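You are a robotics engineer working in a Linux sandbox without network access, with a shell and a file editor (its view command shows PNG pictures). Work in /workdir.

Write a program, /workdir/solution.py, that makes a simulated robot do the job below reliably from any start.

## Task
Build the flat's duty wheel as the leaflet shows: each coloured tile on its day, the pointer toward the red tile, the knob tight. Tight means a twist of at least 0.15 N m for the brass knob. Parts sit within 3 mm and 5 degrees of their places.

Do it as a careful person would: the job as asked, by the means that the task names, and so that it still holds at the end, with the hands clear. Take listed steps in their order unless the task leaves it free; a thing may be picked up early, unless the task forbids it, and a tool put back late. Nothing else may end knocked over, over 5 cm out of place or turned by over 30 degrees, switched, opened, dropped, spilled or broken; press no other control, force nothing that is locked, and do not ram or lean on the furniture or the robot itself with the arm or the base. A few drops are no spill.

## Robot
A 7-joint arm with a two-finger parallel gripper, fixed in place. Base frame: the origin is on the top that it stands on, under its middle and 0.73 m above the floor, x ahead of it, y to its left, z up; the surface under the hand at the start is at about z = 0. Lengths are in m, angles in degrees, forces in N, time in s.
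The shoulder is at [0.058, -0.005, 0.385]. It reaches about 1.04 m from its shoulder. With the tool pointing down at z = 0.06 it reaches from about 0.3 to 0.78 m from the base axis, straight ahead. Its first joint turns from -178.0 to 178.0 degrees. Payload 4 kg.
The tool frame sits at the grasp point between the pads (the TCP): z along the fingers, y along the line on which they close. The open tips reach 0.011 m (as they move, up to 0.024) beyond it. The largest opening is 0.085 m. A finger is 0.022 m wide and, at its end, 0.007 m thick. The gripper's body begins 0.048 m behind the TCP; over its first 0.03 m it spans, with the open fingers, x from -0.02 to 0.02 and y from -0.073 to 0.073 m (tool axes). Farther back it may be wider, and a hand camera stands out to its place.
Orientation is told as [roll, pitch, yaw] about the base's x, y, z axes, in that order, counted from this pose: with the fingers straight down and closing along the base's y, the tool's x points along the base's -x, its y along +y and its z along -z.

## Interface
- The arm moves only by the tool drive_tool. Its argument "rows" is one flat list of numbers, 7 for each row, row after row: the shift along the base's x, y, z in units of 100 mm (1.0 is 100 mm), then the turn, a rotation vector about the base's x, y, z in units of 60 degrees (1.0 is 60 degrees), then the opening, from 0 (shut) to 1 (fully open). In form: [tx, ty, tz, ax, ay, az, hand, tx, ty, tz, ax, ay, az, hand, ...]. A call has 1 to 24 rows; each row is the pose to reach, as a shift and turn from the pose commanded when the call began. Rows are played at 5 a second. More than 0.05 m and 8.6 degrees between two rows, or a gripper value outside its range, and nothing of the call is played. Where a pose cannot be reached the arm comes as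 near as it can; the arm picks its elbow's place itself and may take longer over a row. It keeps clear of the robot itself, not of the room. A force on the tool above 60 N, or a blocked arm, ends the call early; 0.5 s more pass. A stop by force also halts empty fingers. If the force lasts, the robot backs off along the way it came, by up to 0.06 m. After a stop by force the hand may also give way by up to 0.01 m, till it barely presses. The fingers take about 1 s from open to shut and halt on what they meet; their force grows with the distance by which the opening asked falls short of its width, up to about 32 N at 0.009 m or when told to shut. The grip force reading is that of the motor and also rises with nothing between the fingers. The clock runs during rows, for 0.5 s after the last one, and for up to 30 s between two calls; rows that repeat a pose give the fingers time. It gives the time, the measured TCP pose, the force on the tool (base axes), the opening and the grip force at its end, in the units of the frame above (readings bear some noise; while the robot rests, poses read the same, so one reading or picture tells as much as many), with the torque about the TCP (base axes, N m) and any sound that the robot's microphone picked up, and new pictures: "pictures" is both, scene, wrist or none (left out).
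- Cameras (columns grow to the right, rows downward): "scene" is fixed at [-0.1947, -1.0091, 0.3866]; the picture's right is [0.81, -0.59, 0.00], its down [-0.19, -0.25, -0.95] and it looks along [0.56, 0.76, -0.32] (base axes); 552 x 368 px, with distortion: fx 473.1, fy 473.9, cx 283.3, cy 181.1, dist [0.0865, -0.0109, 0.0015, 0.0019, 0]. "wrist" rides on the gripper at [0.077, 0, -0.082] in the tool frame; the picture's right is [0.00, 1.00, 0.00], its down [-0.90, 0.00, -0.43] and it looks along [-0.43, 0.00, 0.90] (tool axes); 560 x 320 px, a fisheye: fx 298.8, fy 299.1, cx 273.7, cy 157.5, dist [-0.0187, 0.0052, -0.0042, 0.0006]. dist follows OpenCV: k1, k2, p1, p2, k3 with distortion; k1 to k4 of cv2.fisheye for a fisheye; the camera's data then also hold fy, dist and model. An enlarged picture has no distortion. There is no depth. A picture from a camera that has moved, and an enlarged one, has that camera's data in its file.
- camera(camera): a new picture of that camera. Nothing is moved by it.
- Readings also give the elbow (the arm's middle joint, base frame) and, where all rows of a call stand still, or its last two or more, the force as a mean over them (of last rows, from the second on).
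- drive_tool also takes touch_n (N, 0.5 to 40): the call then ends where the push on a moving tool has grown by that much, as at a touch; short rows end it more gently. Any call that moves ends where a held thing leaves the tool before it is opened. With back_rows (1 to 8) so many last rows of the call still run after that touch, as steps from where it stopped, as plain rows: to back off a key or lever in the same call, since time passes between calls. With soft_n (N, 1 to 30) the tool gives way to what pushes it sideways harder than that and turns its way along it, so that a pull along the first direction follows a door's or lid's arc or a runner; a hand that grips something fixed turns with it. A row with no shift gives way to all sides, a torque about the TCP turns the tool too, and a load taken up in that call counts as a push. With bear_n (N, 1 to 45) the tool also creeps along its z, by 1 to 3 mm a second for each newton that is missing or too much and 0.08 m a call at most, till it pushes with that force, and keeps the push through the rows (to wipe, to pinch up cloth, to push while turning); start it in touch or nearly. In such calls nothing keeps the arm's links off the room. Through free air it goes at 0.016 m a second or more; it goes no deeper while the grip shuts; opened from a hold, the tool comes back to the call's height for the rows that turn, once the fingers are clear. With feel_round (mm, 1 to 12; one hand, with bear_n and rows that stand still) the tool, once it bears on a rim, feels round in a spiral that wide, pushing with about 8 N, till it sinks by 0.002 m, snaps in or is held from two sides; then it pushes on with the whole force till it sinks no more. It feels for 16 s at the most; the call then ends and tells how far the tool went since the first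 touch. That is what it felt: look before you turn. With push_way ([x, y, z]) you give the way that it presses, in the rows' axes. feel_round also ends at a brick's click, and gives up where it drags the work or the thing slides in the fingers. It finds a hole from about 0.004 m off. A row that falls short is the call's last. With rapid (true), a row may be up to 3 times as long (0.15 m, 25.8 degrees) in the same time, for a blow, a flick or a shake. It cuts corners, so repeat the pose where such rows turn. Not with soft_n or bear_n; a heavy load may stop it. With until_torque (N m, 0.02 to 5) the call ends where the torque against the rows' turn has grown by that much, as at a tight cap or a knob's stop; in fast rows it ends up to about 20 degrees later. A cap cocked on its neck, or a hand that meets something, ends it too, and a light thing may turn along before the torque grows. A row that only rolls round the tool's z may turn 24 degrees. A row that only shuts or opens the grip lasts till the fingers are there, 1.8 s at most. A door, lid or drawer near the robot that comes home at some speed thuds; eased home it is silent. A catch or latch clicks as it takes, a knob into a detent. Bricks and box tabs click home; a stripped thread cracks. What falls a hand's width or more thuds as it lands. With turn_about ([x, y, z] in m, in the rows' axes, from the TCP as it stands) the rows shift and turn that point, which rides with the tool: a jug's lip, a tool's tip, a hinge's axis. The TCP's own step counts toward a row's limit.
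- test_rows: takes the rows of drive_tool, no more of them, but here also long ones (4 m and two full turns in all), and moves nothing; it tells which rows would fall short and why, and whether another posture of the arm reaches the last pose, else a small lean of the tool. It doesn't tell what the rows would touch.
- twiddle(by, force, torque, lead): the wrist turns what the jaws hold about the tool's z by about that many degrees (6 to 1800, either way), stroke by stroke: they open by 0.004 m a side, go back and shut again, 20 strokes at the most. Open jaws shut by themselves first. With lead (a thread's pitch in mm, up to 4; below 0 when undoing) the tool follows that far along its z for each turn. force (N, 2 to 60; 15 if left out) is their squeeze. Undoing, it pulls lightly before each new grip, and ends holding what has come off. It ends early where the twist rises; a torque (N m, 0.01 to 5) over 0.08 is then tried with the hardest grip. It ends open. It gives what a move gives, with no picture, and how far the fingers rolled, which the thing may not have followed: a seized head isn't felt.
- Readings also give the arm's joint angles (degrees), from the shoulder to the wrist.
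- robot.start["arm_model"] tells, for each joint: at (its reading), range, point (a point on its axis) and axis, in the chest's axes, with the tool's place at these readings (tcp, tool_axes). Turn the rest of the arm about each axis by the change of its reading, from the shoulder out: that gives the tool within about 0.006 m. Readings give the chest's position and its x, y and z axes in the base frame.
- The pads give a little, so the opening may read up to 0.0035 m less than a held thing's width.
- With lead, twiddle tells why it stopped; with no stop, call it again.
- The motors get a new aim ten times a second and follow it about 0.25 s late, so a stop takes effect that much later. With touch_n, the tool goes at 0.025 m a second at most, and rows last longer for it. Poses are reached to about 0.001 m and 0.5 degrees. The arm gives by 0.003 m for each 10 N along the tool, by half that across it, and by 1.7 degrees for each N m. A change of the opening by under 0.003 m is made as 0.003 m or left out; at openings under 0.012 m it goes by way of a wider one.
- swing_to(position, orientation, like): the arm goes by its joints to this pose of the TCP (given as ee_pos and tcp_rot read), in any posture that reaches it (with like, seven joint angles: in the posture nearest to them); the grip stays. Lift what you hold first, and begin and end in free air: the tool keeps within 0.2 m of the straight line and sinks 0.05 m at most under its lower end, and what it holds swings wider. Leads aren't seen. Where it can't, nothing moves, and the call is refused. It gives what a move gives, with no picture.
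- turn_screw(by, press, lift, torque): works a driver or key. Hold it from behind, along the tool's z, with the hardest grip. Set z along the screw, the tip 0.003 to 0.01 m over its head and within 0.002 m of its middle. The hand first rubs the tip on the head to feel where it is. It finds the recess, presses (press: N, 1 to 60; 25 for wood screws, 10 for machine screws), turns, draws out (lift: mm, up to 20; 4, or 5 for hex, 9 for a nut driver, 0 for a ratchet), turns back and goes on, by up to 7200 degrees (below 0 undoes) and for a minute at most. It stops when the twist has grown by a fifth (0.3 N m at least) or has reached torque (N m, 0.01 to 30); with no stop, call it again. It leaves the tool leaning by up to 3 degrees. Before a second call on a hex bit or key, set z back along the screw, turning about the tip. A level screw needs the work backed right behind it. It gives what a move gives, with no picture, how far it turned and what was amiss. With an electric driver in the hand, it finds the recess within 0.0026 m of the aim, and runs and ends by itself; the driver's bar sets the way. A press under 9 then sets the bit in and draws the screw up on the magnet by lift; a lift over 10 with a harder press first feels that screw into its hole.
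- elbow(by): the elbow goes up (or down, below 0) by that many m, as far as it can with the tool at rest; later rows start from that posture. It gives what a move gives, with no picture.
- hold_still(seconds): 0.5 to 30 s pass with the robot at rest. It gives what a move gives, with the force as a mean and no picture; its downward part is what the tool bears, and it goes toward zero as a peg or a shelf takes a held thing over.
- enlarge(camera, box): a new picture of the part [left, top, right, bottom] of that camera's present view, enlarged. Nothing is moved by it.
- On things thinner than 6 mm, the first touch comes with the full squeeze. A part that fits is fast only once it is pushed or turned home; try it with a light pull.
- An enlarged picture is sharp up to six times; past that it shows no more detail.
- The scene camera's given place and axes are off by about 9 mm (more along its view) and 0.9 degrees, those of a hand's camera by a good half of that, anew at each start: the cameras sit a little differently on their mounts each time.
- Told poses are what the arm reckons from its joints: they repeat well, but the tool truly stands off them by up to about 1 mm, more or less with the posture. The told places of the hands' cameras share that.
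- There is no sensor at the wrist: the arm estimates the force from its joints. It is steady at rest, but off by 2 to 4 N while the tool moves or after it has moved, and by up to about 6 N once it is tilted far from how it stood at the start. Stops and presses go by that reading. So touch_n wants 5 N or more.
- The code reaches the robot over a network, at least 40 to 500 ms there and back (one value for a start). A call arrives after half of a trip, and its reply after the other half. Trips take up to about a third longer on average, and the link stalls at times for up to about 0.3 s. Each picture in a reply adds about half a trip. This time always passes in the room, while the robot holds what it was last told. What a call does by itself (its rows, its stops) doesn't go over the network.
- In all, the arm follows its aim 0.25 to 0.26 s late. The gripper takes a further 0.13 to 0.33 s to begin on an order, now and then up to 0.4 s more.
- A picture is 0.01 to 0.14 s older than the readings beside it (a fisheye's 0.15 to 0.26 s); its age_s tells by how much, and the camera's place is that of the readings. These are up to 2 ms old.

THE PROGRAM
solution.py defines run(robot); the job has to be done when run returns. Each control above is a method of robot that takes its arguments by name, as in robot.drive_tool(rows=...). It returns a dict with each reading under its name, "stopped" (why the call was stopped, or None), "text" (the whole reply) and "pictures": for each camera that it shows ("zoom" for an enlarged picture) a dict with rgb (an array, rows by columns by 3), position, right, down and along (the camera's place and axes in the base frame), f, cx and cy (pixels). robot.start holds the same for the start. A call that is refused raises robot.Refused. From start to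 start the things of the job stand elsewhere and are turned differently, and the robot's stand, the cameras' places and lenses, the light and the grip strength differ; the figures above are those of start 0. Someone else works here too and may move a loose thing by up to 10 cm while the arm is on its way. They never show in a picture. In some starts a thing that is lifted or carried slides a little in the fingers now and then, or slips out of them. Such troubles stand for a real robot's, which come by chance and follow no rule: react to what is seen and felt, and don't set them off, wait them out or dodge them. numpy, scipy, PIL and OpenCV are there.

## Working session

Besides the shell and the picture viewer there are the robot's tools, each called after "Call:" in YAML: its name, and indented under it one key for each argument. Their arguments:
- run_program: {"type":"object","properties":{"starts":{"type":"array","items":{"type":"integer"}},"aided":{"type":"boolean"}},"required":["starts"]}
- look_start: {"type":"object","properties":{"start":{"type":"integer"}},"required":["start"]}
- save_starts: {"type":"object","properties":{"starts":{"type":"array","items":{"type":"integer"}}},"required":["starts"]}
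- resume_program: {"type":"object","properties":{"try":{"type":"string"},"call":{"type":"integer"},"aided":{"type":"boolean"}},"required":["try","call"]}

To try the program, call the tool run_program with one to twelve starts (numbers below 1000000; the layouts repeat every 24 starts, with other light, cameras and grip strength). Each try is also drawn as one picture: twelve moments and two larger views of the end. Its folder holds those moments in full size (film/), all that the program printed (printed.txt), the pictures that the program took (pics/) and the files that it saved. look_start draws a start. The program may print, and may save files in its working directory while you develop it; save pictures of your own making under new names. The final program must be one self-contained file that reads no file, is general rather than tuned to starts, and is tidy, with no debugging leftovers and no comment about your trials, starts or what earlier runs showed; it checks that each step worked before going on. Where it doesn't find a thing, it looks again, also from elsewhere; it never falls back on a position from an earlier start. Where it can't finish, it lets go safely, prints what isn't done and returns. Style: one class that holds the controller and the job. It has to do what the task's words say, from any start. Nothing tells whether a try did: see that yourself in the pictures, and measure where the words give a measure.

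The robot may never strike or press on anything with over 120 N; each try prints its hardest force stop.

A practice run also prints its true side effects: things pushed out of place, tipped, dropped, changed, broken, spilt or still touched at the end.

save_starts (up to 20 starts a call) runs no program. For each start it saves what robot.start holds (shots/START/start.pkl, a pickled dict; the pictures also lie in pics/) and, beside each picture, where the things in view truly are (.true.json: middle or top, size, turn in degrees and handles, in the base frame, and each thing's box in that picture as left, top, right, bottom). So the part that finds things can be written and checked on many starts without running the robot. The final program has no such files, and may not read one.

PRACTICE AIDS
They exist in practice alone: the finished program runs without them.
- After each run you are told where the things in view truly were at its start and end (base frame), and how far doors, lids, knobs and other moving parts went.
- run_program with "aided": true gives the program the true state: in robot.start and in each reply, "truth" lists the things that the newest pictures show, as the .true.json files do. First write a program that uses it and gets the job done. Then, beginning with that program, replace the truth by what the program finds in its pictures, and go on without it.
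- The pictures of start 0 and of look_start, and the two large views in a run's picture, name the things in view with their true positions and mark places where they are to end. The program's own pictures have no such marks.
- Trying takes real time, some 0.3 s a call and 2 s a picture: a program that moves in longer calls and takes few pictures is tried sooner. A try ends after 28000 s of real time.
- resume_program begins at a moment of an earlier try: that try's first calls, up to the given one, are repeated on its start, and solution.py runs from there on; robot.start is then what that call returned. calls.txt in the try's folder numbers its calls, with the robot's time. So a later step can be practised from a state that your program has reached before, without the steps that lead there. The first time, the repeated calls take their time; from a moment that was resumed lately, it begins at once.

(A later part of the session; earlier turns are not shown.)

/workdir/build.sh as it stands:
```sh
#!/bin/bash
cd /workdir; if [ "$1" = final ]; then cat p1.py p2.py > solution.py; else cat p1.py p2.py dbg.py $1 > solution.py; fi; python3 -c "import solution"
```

```bash
cd /workdir; sed -n 296,505p p2.py
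```

```text
        first = azimuth((self.hand if self.wheel is None else self.wheel)[:3, 3])
        for turn in (0, 40, -40, 80, -80, 20, -20):
            spot = place(shift(*SHOULDER[:2]) @ spin(z=wrap(first + turn)), [0.42, 0, height])
            if not self.look_from(spot, 0.48):
                continue
            score, pose = scan(self.look(), wheel_shape(), spot, 0.6, 0.004, [0], 1)[0]
            if score > 0.35 and self.look_from(pose[:3, 3], 0.3, off=15):
                self.wheel = pose
                score, pose = self.fit_wheel(self.look(pose[:3, 3]), np.arange(0, 360, 1.5), 0.03,
                                             UNCALIBRATED if self.mat is None else STANDING)
                if score > 0.55:
                    self.wheel = level(pose)
                    return
        raise RuntimeError("the wheel was not found")

    def calibrate(self, swing):
        """Works out the camera's mounting and the wheel's pose from views all round; tells whether they agree."""
        views = [self.look(self.wheel[:3, 3], 0.15)
                 for turn, off, roll in ((-110, 10, 0), (-110, 40, 0), (0, 25, 18), (0, 25, -18), (110, 25, 0))
                 if self.look_from(self.wheel[:3, 3], 0.27, turn + swing, off, roll)]
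        marks = wheel_shape().edges[::4, :3]
        for reach in (0.035, 0.01):
            fits = [(view, *self.fit_wheel(view, (0, -1.5, 1.5), reach, UNCALIBRATED)) for view in views]
            sights = [(view, project(view, place(pose, marks))) for view, score, pose in fits if score > 0.55]
            if len(sights) < 4:
                return False
            guess = shift(*self.wheel[:2, 3], MAT_HEIGHT + WHEEL_HEIGHT) @ spin(z=bearing(self.wheel[:, 0]))
            miss, mount, wheel = solve_mount(sights, marks, guess)
            if miss > 1.5:
                return False
            self.mount, self.wheel = mount, wheel
            for view in views:
                view.pose = view.told @ mount
        return True

    def find_surroundings(self):
        """The mat lies under the wheel, and the leaflet stands behind Monday."""
        self.mat = self.wheel
        guess = self.wheel @ shift(0.2, 0, -self.wheel[2, 3])
        for aside in (0, 0.12, -0.12):
            target = place(self.wheel, [0.12, aside, 0])
            if self.look_from(target, 0.48, wrap(bearing(self.wheel[:, 0]) - azimuth(target)), off=0):
                score, pose = find_leaflet(self.look(), guess)
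                if score > 0.55:
                    self.leaflet = pose
                    return
        raise RuntimeError("the leaflet was not found")

    def survey(self, spot, turn=0):
        """Looks round a spot from above and notes where the parts there lie."""
        if not self.look_from(spot, 0.48, turn):
            return
        view, found = self.look(spot), {}
        wanted = [name for name in ORDER if name not in self.seated]
        for thing, height, scale, least in ((TILE, MAT_HEIGHT, 0.0015, 0.62), (COLLAR, 0.005, 0.001, 0.5),
                                            (POINTER, 0.016, 0.0012, 0.6), (KNOB, MAT_HEIGHT, 0.001, 0.6)):
            if not any(SHAPES[name] is thing for name in wanted):
                continue
            yaws = [0] if thing.round else range(0, 360, 6)
            for _, pose in scan(view, thing, np.r_[spot[:2], height], 0.3, scale, yaws, 10):
                score, pose = refine(view, thing, pose, LYING, 0.003)
                name = name_of(view, thing, pose)
                if name in wanted and score > max(least, found.get(name, [0])[0]) and self.in_sight(view, thing, pose):
                    found[name] = score, level(pose)
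        for name, (score, pose) in found.items():
            if score > 0.7 or name not in self.loose:
                self.loose[name] = pose

    def hunt(self, name, spot, reach, turn=0):
        """Looks closely round a spot for a part, however it has come to lie; tells whether it is there."""
        spot = np.r_[spot[:2], 0.03]
        if not self.look_from(spot, 0.32, turn):
            return False
        score, pose = self.fit_any_way(self.look(spot, reach + 0.05), name, spot, reach)
        if score > 0.5:
            self.loose[name] = pose
        return score > 0.5

    def in_sight(self, view, thing, pose):
        points = place(pose, thing.face)
        shown = within(view, project(view, points))
        for where, solid in view.fixed + [(self.wheel, HANGER)]:
            shown &= ~hidden(points, view.pose[:3, 3], where, solid)
        return shown.mean() > 0.7

    def spots(self):
        return [place(self.mat, [*spot, -WHEEL_HEIGHT]) for spot in SPOTS]

    def follow_wheel(self, view, reach):
        """Notes where a picture shows the wheel now; tells whether it is near where it was."""
        score, pose = self.fit_wheel(view, (0,) if reach < 0.005 else (0, -2, 2, -4, 4), reach)
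        if score > 0.45:
            self.wheel = shift(*pose[:2, 3], self.wheel[2, 3]) @ spin(z=bearing(pose[:, 0]))
        return score > 0.45

    # ------------------------------------------------------------ taking parts

    def seat(self, name, grip):
        """A part's seat on the wheel; a round part is turned there to suit the arm."""
        seats = [SEATS[name] @ spin(z=yaw) for yaw in (range(0, 360, 10) if SHAPES[name].round else [0])]
        hands = [self.wheel @ seat @ inverse(grip) for seat in seats]
        return seats[np.argmin([abs(twist(hand)) + 1000 * (not in_reach(hand)) for hand in hands])]

    def grasps(self, name, pose):
        """The grasps of a part that are within reach, easiest first: the hand's pose, and the part's in it."""
        thing, fallen, options = SHAPES[name], slant(pose) > 45, []
        low, middle = thing.band
        yaws, rolls = (0, 180), (0, -5, 5, -10, 10, -15, 15)
        if thing.round:
            first = bearing(pose[2]) if 45 < slant(pose) < 135 else -bearing(pose[:, 0])
            yaws, rolls = first + np.arange(0, 360, 15), (0,)
        pitches, lifts = (range(-160, 161, 4), (0, -0.2)) if fallen else (range(-40, 41, 4), (0, 0.2))
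        for yaw, pitch, roll, lift in product(yaws, pitches, rolls, lifts):
            corner = 0.011 * np.sin(np.radians(abs(pitch)))
            depth = 0.003 if fallen else (middle - low - corner) / np.cos(np.radians(pitch))
            hold = shift(z=middle + lift * thing.height) @ spin(z=yaw) @ spin(y=pitch)
            back = shift(z=fingertip(thing.width) - depth)
            hand = pose @ hold @ spin(x=roll) @ back
            shallow = lift * thing.height + thing.width / 2 * np.sin(np.radians(abs(roll))) - depth > 0.001
            if shallow or not (in_reach(hand) and in_reach(hand @ shift(z=HOVER))):
                continue
            # The pads square the part up as they close, so no roll is left in the grip.
            grip, twists = inverse(hold @ back) @ spin(z=yaw if thing.round else 0), [twist(hand)]
            if not thing.round:
                seated = self.wheel @ SEATS[name] @ inverse(grip)
                twists += [twist(seated) if in_reach(seated) else 1000]
            cost = abs(pitch) / 8 + abs(roll) / 3 + 10 * abs(lift) + slant(hand) / 30
            cost += sum(abs(angle) / 120 + max(0, abs(angle) - 150) / 15 for angle in twists)
            cost += apart(hand, self.hand)[1] / 60 * (apart(hand, self.hand)[0] < 1.3 * HOVER)
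            options.append((cost + sum(2 for other in self.missed if close(hand, other, 0.004, 6)), hand, grip))
        return sorted(options, key=lambda option: option[0])

    def plan_grasp(self, name, pose):
        """The easiest grasp that touches nothing else: the hand's pose, the part's pose in it, the opening."""
        options = [(cost + extra, hand, grip, SHAPES[name].width + room, margin)
                   for cost, hand, grip in self.grasps(name, pose)
                   for extra, room, margin in ((0, 0.016, 0.01), (1.5, 0.008, 0.01), (3, 0.008, 0.003))]
        obstacles = {margin: self.obstacles(name, margin) for margin in (0.01, 0.003)}
        for _, hand, grip, opening, margin in sorted(options, key=lambda option: option[0]):
            hands = [hand @ shift(z=back) for back in (0, 0.015, 0.04, HOVER)] + [shift(z=0.03) @ hand]
            if clear(hand_points(opening), hands, obstacles[margin]):
                return hand, grip, opening
        return None

    def push_clear(self, name):
        """Pushes a part away from what hems it in, with the shut fingertips; tells whether that was done."""
        thing, pose, obstacles = SHAPES[name], self.loose[name], self.obstacles(name, 0.004)
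        middle, edges = place(pose, thing.middle), place(pose, thing.edges[:, :3])
        things = [(where, solid) for where, solid, _ in obstacles if solid is not TABLE and solid is not MAT]
        ways = sorted(np.c_[arc(1, 24), np.zeros(24)],
                      key=lambda way: -min(gap(edges + 0.03 * way, *other) for other in things))
        for way, lean, yaw in product(ways[:12], (0, 20), (90, -90, 0, 180)):
            tip = middle - way * (((middle - edges) @ way).max() + 0.014)
            hand = shift(*tip) @ tipped(lean, bearing(way)) @ spin(z=bearing(way) + yaw) @ shift(z=fingertip(0))
            hands = [shift(z=HOVER) @ hand, hand, shift(*0.04 * way) @ hand]
            if (all(map(in_reach, hands)) and abs(twist(hand)) < 150 and clear(hand_points(0), hands, obstacles)
                    and self.travel(hands[0])):
                self.set_jaws(0)
                if self.move(hand, 0.005, touch_n=6):
                    self.move(hands[2], 0.005, touch_n=8)
                self.back_off()
                return self.hunt(name, middle + 0.03 * way, 0.045)
        return False

    def close_in(self, name):
        """Hovers over a part till the picture and the planned grasp agree; None if it isn't there."""
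        thing, grasp = SHAPES[name], self.plan_grasp(name, self.loose[name])
        for _ in range(6):
            pose, self.jaws = self.loose[name], WIDEST
            middle = place(pose, thing.middle)
            if not (self.travel(grasp[0] @ shift(z=HOVER)) if grasp else self.look_from(middle, 0.22, off=25)):
                return None
            view = self.look(middle, thing.radius + 0.022)
            guesses = [pose] + [turned(pose, tipped(*tilt)) for tilt in product((12, 24), range(0, 360, 45))]
            score, pose = self.fit_loose(view, name, guesses, 0.015)
            if score < (0.8 if thing.round else 0.6):
                score, pose = max((score, pose), self.fit_any_way(view, name, middle, 0.02), key=lambda fit: fit[0])
            if score < (0.62 if thing.round else 0.55):
                return None
            self.loose[name] = refine(view, thing, level(pose), UNTILTED)[1] if slant(pose) < thing.doubt else pose
            grasp = self.plan_grasp(name, self.loose[name])
            if grasp is None:
                if not self.push_clear(name):
                    return None
                grasp = self.plan_grasp(name, self.loose[name])
            elif close(self.aim, grasp[0] @ shift(z=HOVER), 0.01, 6):
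                return grasp
        return None

    def approach(self, name):
        """Finds a part, wherever it is now, and hovers over it; gives the grasp."""
        grasp = name in self.loose and self.close_in(name)
        if grasp:
            return grasp
        last = self.loose.get(name, self.wheel)[:3, 3]
        spots = [last] + sorted(self.spots(), key=lambda spot: np.linalg.norm(spot - last))
        for turn, spot in product((0, 70), spots):
            self.loose.pop(name, None)
            if spot is not last:
                self.survey(spot, turn)
            near, reach = (self.loose[name][:3, 3], 0.045) if name in self.loose else (spot, 0.125)
            grasp = self.hunt(name, near, reach, turn) and self.close_in(name)
            if grasp:
                return grasp
        raise RuntimeError(f"the {name} was not found where the fingers can take it")

    def take(self, name):
        """Grips a part and lifts it; tells whether the hand holds it."""
        hand, grip, self.jaws = self.approach(name)
        if not (self.move(hand @ shift(z=0.03), 0.012) and self.move(hand, 0.005, touch_n=8)):
```

```bash
cd /workdir; cmp solution.py solution_v10.py && grep -c "DEBUG" solution.py
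```

```text
0
```

Call:
run_program:
  starts: [137,138,139,140,141,142,143,144,145,146,147,148]

```text
start 137: the program ran to its end; ended at 568 s after 227 calls; force stops 0; side effects: none; picture: runs/057_start137/film.png
truly, at the start (base frame, m): red duty tile middle [0.405, -0.524, 0.016], turned 179.0 degrees; blue duty tile middle [0.374, -0.05, 0.016], turned -175.0 degrees; white duty tile middle [0.349, -0.709, 0.016], turned -76.0 degrees; green duty tile middle [0.396, -0.14, 0.016], turned 42.0 degrees; orange duty tile middle [0.399, 0.048, 0.016], turned -177.0 degrees; purple duty tile middle [0.285, -0.525, 0.016], turned -99.0 degrees; yellow duty tile middle [0.285, -0.125, 0.016], turned -87.0 degrees; wooden collar middle [0.121, -0.439, 0.014], turned -22.0 degrees; black pointer middle [0.195, -0.642, 0.023], turned -180.0 degrees; brass knob middle [0.185, -0.015, 0.021], turned -90.0 degrees; duty wheel base middle [0.309, -0.325, 0.037], turned -90.0 degrees; grey craft mat middle [0.295, -0.325, 0.009], turned -90.0 degrees
truly, at the end (base frame, m): red duty tile middle [0.366, -0.325, 0.034], turned -90.0 degrees; blue duty tile middle [0.34, -0.38, 0.034], turned -141.0 degrees; white duty tile middle [0.281, -0.393, 0.034], turned 167.0 degrees; green duty tile middle [0.233, -0.356, 0.034], turned 116.0 degrees; orange duty tile middle [0.233, -0.295, 0.034], turned 64.0 degrees; purple duty tile middle [0.281, -0.257, 0.034], turned 13.0 degrees; yellow duty tile middle [0.339, -0.271, 0.034], turned -38.0 degrees; wooden collar middle [0.296, -0.326, 0.035], turned -69.0 degrees; black pointer middle [0.313, -0.325, 0.049], turned -89.0 degrees; brass knob middle [0.296, -0.325, 0.067], turned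 -78.0 degrees; duty wheel base middle [0.309, -0.325, 0.037], turned -90.0 degrees; grey craft mat middle [0.295, -0.325, 0.009], turned -90.0 degrees; duty wheel leaflet middle [0.624, -0.277, 0.133], turned -77.0 degrees

start 138: the program ran to its end; ended at 621 s after 266 calls; force stops 0; side effects: none; picture: runs/057_start138/film.png
truly, at the start (base frame, m): red duty tile middle [0.397, -0.529, 0.016], turned 109.0 degrees; blue duty tile middle [0.304, -0.017, 0.016], turned -68.0 degrees; white duty tile middle [0.273, -0.666, 0.016], turned 1.0 degrees; green duty tile middle [0.38, -0.125, 0.016], turned -76.0 degrees; orange duty tile middle [0.42, 0.033, 0.016], turned 40.0 degrees; purple duty tile middle [0.285, -0.525, 0.016], turned -99.0 degrees; yellow duty tile middle [0.285, -0.125, 0.016], turned -87.0 degrees; wooden collar middle [0.185, -0.125, 0.017], turned -90.0 degrees; black pointer middle [0.195, -0.642, 0.023], turned -180.0 degrees; brass knob middle [0.185, -0.015, 0.021], turned -90.0 degrees; duty wheel base middle [0.309, -0.325, 0.037], turned -90.0 degrees; grey craft mat middle [0.295, -0.325, 0.009], turned -90.0 degrees; duty wheel leaflet middle [0.635, -0.299, 0.133], turned -105.0 degrees
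truly, at the end (base frame, m): red duty tile middle [0.365, -0.325, 0.034], turned -90.0 degrees; blue duty tile middle [0.339, -0.38, 0.034], turned -142.0 degrees; white duty tile middle [0.28, -0.393, 0.034], turned 167.0 degrees; green duty tile middle [0.233, -0.355, 0.034], turned 116.0 degrees; orange duty tile middle [0.233, -0.294, 0.034], turned 64.0 degrees; purple duty tile middle [0.28, -0.257, 0.034], turned 13.0 degrees; yellow duty tile middle [0.339, -0.271, 0.034], turned -39.0 degrees; wooden collar middle [0.296, -0.325, 0.035], turned -101.0 degrees; black pointer middle [0.313, -0.325, 0.049], turned -91.0 degrees; brass knob middle [0.296, -0.325, 0.067], turned -30.0 degrees; duty wheel base middle [0.309, -0.325, 0.037], turned -90.0 degrees; grey craft mat middle [0.295, -0.325, 0.009], turned -90.0 degrees; duty wheel leaflet middle [0.635, -0.299, 0.133], turned -105.0 degrees

start 139: the program ran to its end; ended at 742 s after 312 calls; force stops 0; side effects: none; picture: runs/057_start139/film.png
truly, at the start (base frame, m): red duty tile middle [0.411, -0.527, 0.016], turned -101.0 degrees; blue duty tile middle [0.285, 0.005, 0.016], turned -102.0 degrees; white duty tile middle [0.265, -0.662, 0.016], turned 115.0 degrees; green duty tile middle [0.376, -0.108, 0.016], turned -70.0 degrees; orange duty tile middle [0.417, 0.078, 0.016], turned -44.0 degrees; purple duty tile middle [0.285, -0.525, 0.016], turned -99.0 degrees; yellow duty tile middle [0.285, -0.125, 0.016], turned -87.0 degrees; wooden collar middle [0.185, -0.125, 0.017], turned -90.0 degrees; black pointer middle [0.195, -0.642, 0.023], turned -180.0 degrees; brass knob middle [0.185, -0.015, 0.021], turned -90.0 degrees; duty wheel base middle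 [0.309, -0.325, 0.037], turned -90.0 degrees; grey craft mat middle [0.295, -0.325, 0.009], turned -90.0 degrees; duty wheel leaflet middle [0.607, -0.3, 0.133], turned -96.0 degrees
truly, at the end (base frame, m): red duty tile middle [0.365, -0.329, 0.034], turned -90.0 degrees; blue duty tile middle [0.338, -0.383, 0.034], turned -142.0 degrees; white duty tile middle [0.279, -0.396, 0.034], turned 167.0 degrees; green duty tile middle [0.232, -0.358, 0.034], turned 115.0 degrees; orange duty tile middle [0.232, -0.298, 0.034], turned 64.0 degrees; purple duty tile middle [0.28, -0.26, 0.034], turned 13.0 degrees; yellow duty tile middle [0.339, -0.274, 0.034], turned -39.0 degrees; wooden collar middle [0.295, -0.328, 0.035], turned -110.0 degrees; black pointer middle [0.313, -0.329, 0.049], turned -91.0 degrees; brass knob middle [0.295, -0.328, 0.067], turned -66.0 degrees; duty wheel base middle [0.309, -0.328, 0.037], turned -90.0 degrees; grey craft mat middle [0.295, -0.325, 0.009], turned -90.0 degrees; duty wheel leaflet middle [0.607, -0.3, 0.133], turned -96.0 degrees

start 140: the program ran to its end; ended at 726 s after 275 calls; force stops 0; side effects: none; picture: runs/057_start140/film.png
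truly, at the start (base frame, m): red duty tile middle [0.396, -0.466, 0.016], turned 29.0 degrees; blue duty tile middle [0.29, 0.15, 0.014], turned 8.0 degrees; white duty tile middle [0.268, -0.704, 0.014], turned 68.0 degrees; green duty tile middle [0.446, -0.077, 0.016], turned 86.0 degrees; orange duty tile middle [0.437, 0.131, 0.016], turned 22.0 degrees; purple duty tile middle [0.285, -0.475, 0.016], turned -99.0 degrees; yellow duty tile middle [0.335, -0.082, 0.016], turned 122.0 degrees; wooden collar middle [0.092, -0.157, 0.009], turned -66.0 degrees; black pointer middle [0.195, -0.592, 0.023], turned -180.0 degrees; brass knob middle [0.185, 0.035, 0.021], turned -90.0 degrees; duty wheel leaflet middle [0.613, -0.327, 0.133], turned -95.0 degrees; duty wheel base middle [0.309, -0.275, 0.037], turned -90.0 degrees; grey craft mat middle [0.295, -0.275, 0.009], turned -90.0 degrees
truly, at the end (base frame, m): red duty tile middle [0.364, -0.276, 0.034], turned -90.0 degrees; blue duty tile middle [0.338, -0.33, 0.034], turned -142.0 degrees; white duty tile middle [0.278, -0.343, 0.034], turned 167.0 degrees; green duty tile middle [0.232, -0.305, 0.034], turned 115.0 degrees; orange duty tile middle [0.232, -0.245, 0.034], turned 65.0 degrees; purple duty tile middle [0.279, -0.207, 0.034], turned 13.0 degrees; yellow duty tile middle [0.338, -0.221, 0.034], turned -39.0 degrees; wooden collar middle [0.295, -0.276, 0.035], turned -41.0 degrees; black pointer middle [0.312, -0.275, 0.049], turned -90.0 degrees; brass knob middle [0.294, -0.275, 0.067], turned -154.0 degrees; duty wheel base middle [0.308, -0.275, 0.037], turned -90.0 degrees; grey craft mat middle [0.295, -0.275, 0.009], turned -90.0 degrees; duty wheel leaflet middle [0.613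, -0.327, 0.133], turned -95.0 degrees

start 141: the program ran to its end; ended at 602 s after 211 calls; force stops 0; side effects: none; picture: runs/057_start141/film.png
truly, at the start (base frame, m): red duty tile middle [0.436, -0.455, 0.016], turned -78.0 degrees; blue duty tile middle [0.285, 0.144, 0.016], turned -155.0 degrees; white duty tile middle [0.268, -0.595, 0.016], turned 124.0 degrees; green duty tile middle [0.427, -0.087, 0.016], turned -123.0 degrees; orange duty tile middle [0.435, 0.076, 0.016], turned -144.0 degrees; purple duty tile middle [0.285, -0.475, 0.016], turned -99.0 degrees; yellow duty tile middle [0.285, -0.075, 0.016], turned -87.0 degrees; wooden collar middle [0.105, -0.358, 0.009], turned 175.0 degrees; black pointer middle [0.195, -0.592, 0.023], turned -180.0 degrees; brass knob middle [0.185, 0.035, 0.021], turned -90.0 degrees; duty wheel base middle [0.309, -0.275, 0.037], turned -90.0 degrees; grey craft mat middle [0.295, -0.275, 0.009], turned -90.0 degrees; duty wheel leaflet middle [0.642, -0.209, 0.133], turned -89.0 degrees
truly, at the end (base frame, m): red duty tile middle [0.366, -0.275, 0.034], turned -89.0 degrees; blue duty tile middle [0.339, -0.329, 0.034], turned -141.0 degrees; white duty tile middle [0.28, -0.343, 0.034], turned 167.0 degrees; green duty tile middle [0.233, -0.305, 0.034], turned 116.0 degrees; orange duty tile middle [0.233, -0.244, 0.034], turned 64.0 degrees; purple duty tile middle [0.28, -0.207, 0.034], turned 13.0 degrees; yellow duty tile middle [0.339, -0.22, 0.034], turned -39.0 degrees; wooden collar middle [0.296, -0.275, 0.035], turned 142.0 degrees; black pointer middle [0.312, -0.275, 0.049], turned -90.0 degrees; brass knob middle [0.296, -0.275, 0.067], turned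 -154.0 degrees; duty wheel base middle [0.309, -0.275, 0.037], turned -90.0 degrees; grey craft mat middle [0.295, -0.275, 0.009], turned -90.0 degrees; duty wheel leaflet middle [0.642, -0.209, 0.133], turned -89.0 degrees
truly, parts that move: pizza box lid flap turns from 90 (shut) to 0 (open) degrees: 0 at the start, 0 to 0 on the way, 0 at the end

start 142: the program ran to its end; ended at 623 s after 246 calls; force stops 0; side effects: none; picture: runs/057_start142/film.png
truly, at the start (base frame, m): red duty tile middle [0.422, -0.511, 0.016], turned 145.0 degrees; blue duty tile middle [0.307, -0.024, 0.016], turned 176.0 degrees; white duty tile middle [0.355, -0.625, 0.016], turned -130.0 degrees; green duty tile middle [0.46, -0.132, 0.016], turned 90.0 degrees; orange duty tile middle [0.379, 0.056, 0.016], turned 164.0 degrees; purple duty tile middle [0.307, -0.499, 0.016], turned -175.0 degrees; yellow duty tile middle [0.285, -0.125, 0.016], turned -87.0 degrees; wooden collar middle [0.11, -0.361, 0.009], turned -1.0 degrees; black pointer middle [0.195, -0.642, 0.023], turned -180.0 degrees; brass knob middle [0.185, -0.015, 0.021], turned -90.0 degrees; duty wheel leaflet middle [0.616, -0.443, 0.133], turned -89.0 degrees; duty wheel base middle [0.309, -0.325, 0.037], turned -90.0 degrees; grey craft mat middle [0.295, -0.325, 0.009], turned -90.0 degrees
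truly, at the end (base frame, m): red duty tile middle [0.366, -0.326, 0.034], turned -90.0 degrees; blue duty tile middle [0.339, -0.38, 0.034], turned -141.0 degrees; white duty tile middle [0.28, -0.394, 0.034], turned 167.0 degrees; green duty tile middle [0.233, -0.356, 0.034], turned 116.0 degrees; orange duty tile middle [0.233, -0.296, 0.034], turned 64.0 degrees; purple duty tile middle [0.28, -0.258, 0.034], turned 12.0 degrees; yellow duty tile middle [0.339, -0.271, 0.034], turned -39.0 degrees; wooden collar middle [0.296, -0.326, 0.035], turned -52.0 degrees; black pointer middle [0.313, -0.326, 0.049], turned -92.0 degrees; brass knob middle [0.296, -0.326, 0.067], turned -140.0 degrees; duty wheel base middle [0.309, -0.326, 0.037], turned -90.0 degrees; grey craft mat middle [0.295, -0.325, 0.009], turned -90.0 degrees; duty wheel leaflet middle [0.616, -0.443, 0.133], turned -89.0 degrees

start 143: the program ran to its end; ended at 784 s after 355 calls; force stops 0; side effects: none; picture: runs/057_start143/film.png
truly, at the start (base frame, m): red duty tile middle [0.413, -0.493, 0.016], turned 129.0 degrees; blue duty tile middle [0.285, 0.022, 0.016], turned -165.0 degrees; white duty tile middle [0.276, -0.612, 0.016], turned -40.0 degrees; green duty tile middle [0.427, -0.07, 0.016], turned 155.0 degrees; orange duty tile middle [0.424, 0.055, 0.016], turned -65.0 degrees; purple duty tile middle [0.301, -0.473, 0.016], turned -21.0 degrees; yellow duty tile middle [0.285, -0.075, 0.016], turned -87.0 degrees; wooden collar middle [0.185, -0.075, 0.017], turned -90.0 degrees; black pointer middle [0.195, -0.592, 0.023], turned 180.0 degrees; brass knob middle [0.185, 0.035, 0.021], turned -90.0 degrees; duty wheel base middle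 [0.309, -0.275, 0.037], turned -90.0 degrees; grey craft mat middle [0.295, -0.275, 0.009], turned -90.0 degrees; duty wheel leaflet middle [0.628, -0.224, 0.133], turned -85.0 degrees
truly, at the end (base frame, m): red duty tile middle [0.366, -0.275, 0.034], turned -90.0 degrees; blue duty tile middle [0.34, -0.33, 0.034], turned -142.0 degrees; white duty tile middle [0.281, -0.343, 0.034], turned 167.0 degrees; green duty tile middle [0.234, -0.305, 0.034], turned 116.0 degrees; orange duty tile middle [0.234, -0.245, 0.034], turned 64.0 degrees; purple duty tile middle [0.281, -0.207, 0.034], turned 13.0 degrees; yellow duty tile middle [0.34, -0.221, 0.034], turned -39.0 degrees; wooden collar middle [0.296, -0.276, 0.035], turned -111.0 degrees; black pointer middle [0.313, -0.276, 0.049], turned -91.0 degrees; brass knob middle [0.296, -0.275, 0.067], turned -14.0 degrees; duty wheel base middle [0.31, -0.275, 0.037], turned -90.0 degrees; grey craft mat middle [0.295, -0.275, 0.009], turned -90.0 degrees; duty wheel leaflet middle [0.628, -0.224, 0.133], turned -85.0 degrees

start 144: the program ran to its end; ended at 574 s after 254 calls; force stops 0; side effects: none; picture: runs/057_start144/film.png
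truly, at the start (base frame, m): red duty tile middle [0.38, -0.525, 0.016], turned -82.0 degrees; blue duty tile middle [0.285, 0.005, 0.016], turned -102.0 degrees; white duty tile middle [0.321, -0.65, 0.016], turned -12.0 degrees; green duty tile middle [0.38, -0.125, 0.016], turned -76.0 degrees; orange duty tile middle [0.433, 0.019, 0.016], turned 123.0 degrees; purple duty tile middle [0.285, -0.525, 0.016], turned -99.0 degrees; yellow duty tile middle [0.285, -0.125, 0.016], turned -87.0 degrees; wooden collar middle [0.059, -0.312, 0.009], turned -150.0 degrees; black pointer middle [0.195, -0.642, 0.023], turned -180.0 degrees; brass knob middle [0.185, -0.015, 0.021], turned -90.0 degrees; duty wheel base middle [0.309, -0.325, 0.037], turned -90.0 degrees; grey craft mat middle [0.295, -0.325, 0.009], turned -90.0 degrees; pizza box lid flap middle [0.3, -0.64, -0.13], turned to 0.0 degrees (shut 90.0, open 0.0)
truly, at the end (base frame, m): red duty tile middle [0.366, -0.325, 0.034], turned -90.0 degrees; blue duty tile middle [0.339, -0.38, 0.034], turned -142.0 degrees; white duty tile middle [0.28, -0.393, 0.034], turned 167.0 degrees; green duty tile middle [0.233, -0.355, 0.034], turned 115.0 degrees; orange duty tile middle [0.234, -0.294, 0.034], turned 64.0 degrees; purple duty tile middle [0.281, -0.257, 0.034], turned 13.0 degrees; yellow duty tile middle [0.34, -0.271, 0.034], turned -39.0 degrees; wooden collar middle [0.296, -0.325, 0.035], turned -111.0 degrees; black pointer middle [0.314, -0.325, 0.049], turned -90.0 degrees; brass knob middle [0.296, -0.325, 0.067], turned -141.0 degrees; duty wheel base middle [0.31, -0.325, 0.037], turned -90.0 degrees; grey craft mat middle [0.295, -0.325, 0.009], turned -90.0 degrees; duty wheel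 leaflet middle [0.604, -0.382, 0.133], turned -82.0 degrees
truly, parts that move: pizza box lid flap turns from 90 (shut) to 0 (open) degrees: 0 at the start, 0 to 0 on the way, 0 at the end

start 145: the program ran to its end; ended at 528 s after 213 calls; force stops 0; side effects: none; picture: runs/057_start145/film.png
truly, at the start (base frame, m): red duty tile middle [0.43, -0.535, 0.016], turned 144.0 degrees; blue duty tile middle [0.294, -0.027, 0.016], turned 17.0 degrees; white duty tile middle [0.325, -0.658, 0.016], turned 41.0 degrees; green duty tile middle [0.402, -0.127, 0.016], turned 180.0 degrees; orange duty tile middle [0.407, 0.028, 0.016], turned -87.0 degrees; purple duty tile middle [0.285, -0.525, 0.016], turned -99.0 degrees; yellow duty tile middle [0.285, -0.125, 0.016], turned -87.0 degrees; wooden collar middle [0.185, -0.125, 0.017], turned -90.0 degrees; black pointer middle [0.195, -0.642, 0.023], turned -180.0 degrees; brass knob middle [0.185, -0.015, 0.021], turned -90.0 degrees; duty wheel leaflet middle [0.637, -0.411, 0.133], turned -85.0 degrees; duty wheel base middle [0.309, -0.325, 0.037], turned -90.0 degrees; grey craft mat middle [0.295, -0.325, 0.009], turned -90.0 degrees
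truly, at the end (base frame, m): red duty tile middle [0.366, -0.325, 0.034], turned -91.0 degrees; blue duty tile middle [0.339, -0.379, 0.034], turned -141.0 degrees; white duty tile middle [0.28, -0.393, 0.034], turned 167.0 degrees; green duty tile middle [0.232, -0.355, 0.034], turned 116.0 degrees; orange duty tile middle [0.232, -0.294, 0.034], turned 64.0 degrees; purple duty tile middle [0.28, -0.257, 0.034], turned 13.0 degrees; yellow duty tile middle [0.339, -0.271, 0.034], turned -39.0 degrees; wooden collar middle [0.296, -0.325, 0.035], turned -96.0 degrees; black pointer middle [0.312, -0.325, 0.049], turned -91.0 degrees; brass knob middle [0.296, -0.325, 0.067], turned -124.0 degrees; duty wheel base middle [0.309, -0.325, 0.037], turned -90.0 degrees; grey craft mat middle [0.295, -0.325, 0.009], turned -90.0 degrees; duty wheel leaflet middle [0.637, -0.411, 0.133], turned -85.0 degrees

start 146: the program ran to its end; ended at 563 s after 233 calls; force stops 0; side effects: none; picture: runs/057_start146/film.png
truly, at the start (base frame, m): red duty tile middle [0.398, -0.527, 0.016], turned -15.0 degrees; blue duty tile middle [0.285, 0.005, 0.016], turned -102.0 degrees; white duty tile middle [0.318, -0.637, 0.016], turned -117.0 degrees; green duty tile middle [0.402, -0.137, 0.016], turned 65.0 degrees; orange duty tile middle [0.415, 0.026, 0.016], turned 154.0 degrees; purple duty tile middle [0.285, -0.525, 0.016], turned -99.0 degrees; yellow duty tile middle [0.285, -0.125, 0.016], turned -87.0 degrees; wooden collar middle [0.185, -0.125, 0.017], turned -90.0 degrees; black pointer middle [0.195, -0.642, 0.023], turned -180.0 degrees; brass knob middle [0.185, -0.015, 0.021], turned -90.0 degrees; duty wheel base middle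 [0.309, -0.325, 0.037], turned -90.0 degrees; grey craft mat middle [0.295, -0.325, 0.009], turned -90.0 degrees
truly, at the end (base frame, m): red duty tile middle [0.366, -0.325, 0.034], turned -90.0 degrees; blue duty tile middle [0.34, -0.379, 0.034], turned -142.0 degrees; white duty tile middle [0.28, -0.392, 0.034], turned 166.0 degrees; green duty tile middle [0.233, -0.354, 0.034], turned 115.0 degrees; orange duty tile middle [0.233, -0.294, 0.034], turned 64.0 degrees; purple duty tile middle [0.281, -0.256, 0.034], turned 13.0 degrees; yellow duty tile middle [0.34, -0.27, 0.034], turned -39.0 degrees; wooden collar middle [0.296, -0.325, 0.035], turned -98.0 degrees; black pointer middle [0.313, -0.325, 0.049], turned -90.0 degrees; brass knob middle [0.296, -0.325, 0.067], turned -137.0 degrees; duty wheel base middle [0.309, -0.325, 0.037], turned -90.0 degrees; grey craft mat middle [0.295, -0.325, 0.009], turned -90.0 degrees; duty wheel leaflet middle [0.635, -0.387, 0.133], turned -96.0 degrees

start 147: the program ran to its end; ended at 545 s after 224 calls; force stops 0; side effects: none; picture: runs/057_start147/film.png
truly, at the start (base frame, m): red duty tile middle [0.412, -0.539, 0.016], turned -102.0 degrees; blue duty tile middle [0.303, 0.053, 0.016], turned -107.0 degrees; white duty tile middle [0.376, -0.746, 0.016], turned -27.0 degrees; green duty tile middle [0.417, -0.12, 0.016], turned -94.0 degrees; orange duty tile middle [0.457, 0.029, 0.016], turned 19.0 degrees; purple duty tile middle [0.285, -0.525, 0.016], turned -99.0 degrees; yellow duty tile middle [0.285, -0.125, 0.016], turned -87.0 degrees; wooden collar middle [0.114, -0.412, 0.013], turned 85.0 degrees; black pointer middle [0.195, -0.642, 0.023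], turned -180.0 degrees; brass knob middle [0.185, -0.015, 0.021], turned -90.0 degrees
truly, at the end (base frame, m): red duty tile middle [0.366, -0.325, 0.034], turned -90.0 degrees; blue duty tile middle [0.34, -0.379, 0.034], turned -141.0 degrees; white duty tile middle [0.281, -0.393, 0.034], turned 167.0 degrees; green duty tile middle [0.233, -0.355, 0.034], turned 116.0 degrees; orange duty tile middle [0.233, -0.294, 0.034], turned 65.0 degrees; purple duty tile middle [0.28, -0.257, 0.034], turned 13.0 degrees; yellow duty tile middle [0.339, -0.27, 0.034], turned -38.0 degrees; wooden collar middle [0.296, -0.325, 0.035], turned 48.0 degrees; black pointer middle [0.313, -0.324, 0.049], turned -90.0 degrees; brass knob middle [0.296, -0.325, 0.067], turned -135.0 degrees; duty wheel base middle [0.309, -0.325, 0.037], turned -90.0 degrees; grey craft mat middle [0.295, -0.325, 0.009], turned -90.0 degrees; duty wheel leaflet middle [0.624, -0.357, 0.133], turned -76.0 degrees

start 148: the program ran to its end; ended at 590 s after 224 calls; force stops 0; side effects: none; picture: runs/057_start148/film.png
truly, at the start (base frame, m): red duty tile middle [0.38, -0.475, 0.016], turned -82.0 degrees; blue duty tile middle [0.302, 0.155, 0.014], turned 168.0 degrees; white duty tile middle [0.362, -0.664, 0.016], turned -176.0 degrees; green duty tile middle [0.4, -0.081, 0.016], turned -153.0 degrees; orange duty tile middle [0.475, 0.062, 0.014], turned -18.0 degrees; purple duty tile middle [0.285, -0.475, 0.016], turned -99.0 degrees; yellow duty tile middle [0.285, -0.075, 0.016], turned -87.0 degrees; wooden collar middle [0.12, -0.251, 0.014], turned -59.0 degrees; black pointer middle [0.195, -0.592, 0.023], turned -180.0 degrees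; brass knob middle [0.185, 0.035, 0.021], turned -90.0 degrees; duty wheel leaflet middle [0.597, -0.247, 0.133], turned -93.0 degrees; duty wheel base middle [0.309, -0.275, 0.037], turned -90.0 degrees; grey craft mat middle [0.295, -0.275, 0.009], turned -90.0 degrees
truly, at the end (base frame, m): red duty tile middle [0.367, -0.275, 0.034], turned -90.0 degrees; blue duty tile middle [0.34, -0.33, 0.034], turned -142.0 degrees; white duty tile middle [0.28, -0.343, 0.034], turned 167.0 degrees; green duty tile middle [0.233, -0.305, 0.034], turned 115.0 degrees; orange duty tile middle [0.234, -0.245, 0.034], turned 65.0 degrees; purple duty tile middle [0.281, -0.207, 0.034], turned 13.0 degrees; yellow duty tile middle [0.34, -0.221, 0.034], turned -39.0 degrees; wooden collar middle [0.297, -0.275, 0.035], turned -106.0 degrees; black pointer middle [0.313, -0.275, 0.049], turned -90.0 degrees; brass knob middle [0.296, -0.275, 0.067], turned -154.0 degrees; duty wheel base middle [0.31, -0.275, 0.037], turned -90.0 degrees; grey craft mat middle [0.295, -0.275, 0.009], turned -90.0 degrees; duty wheel leaflet middle [0.597, -0.247, 0.133], turned -93.0 degrees
```

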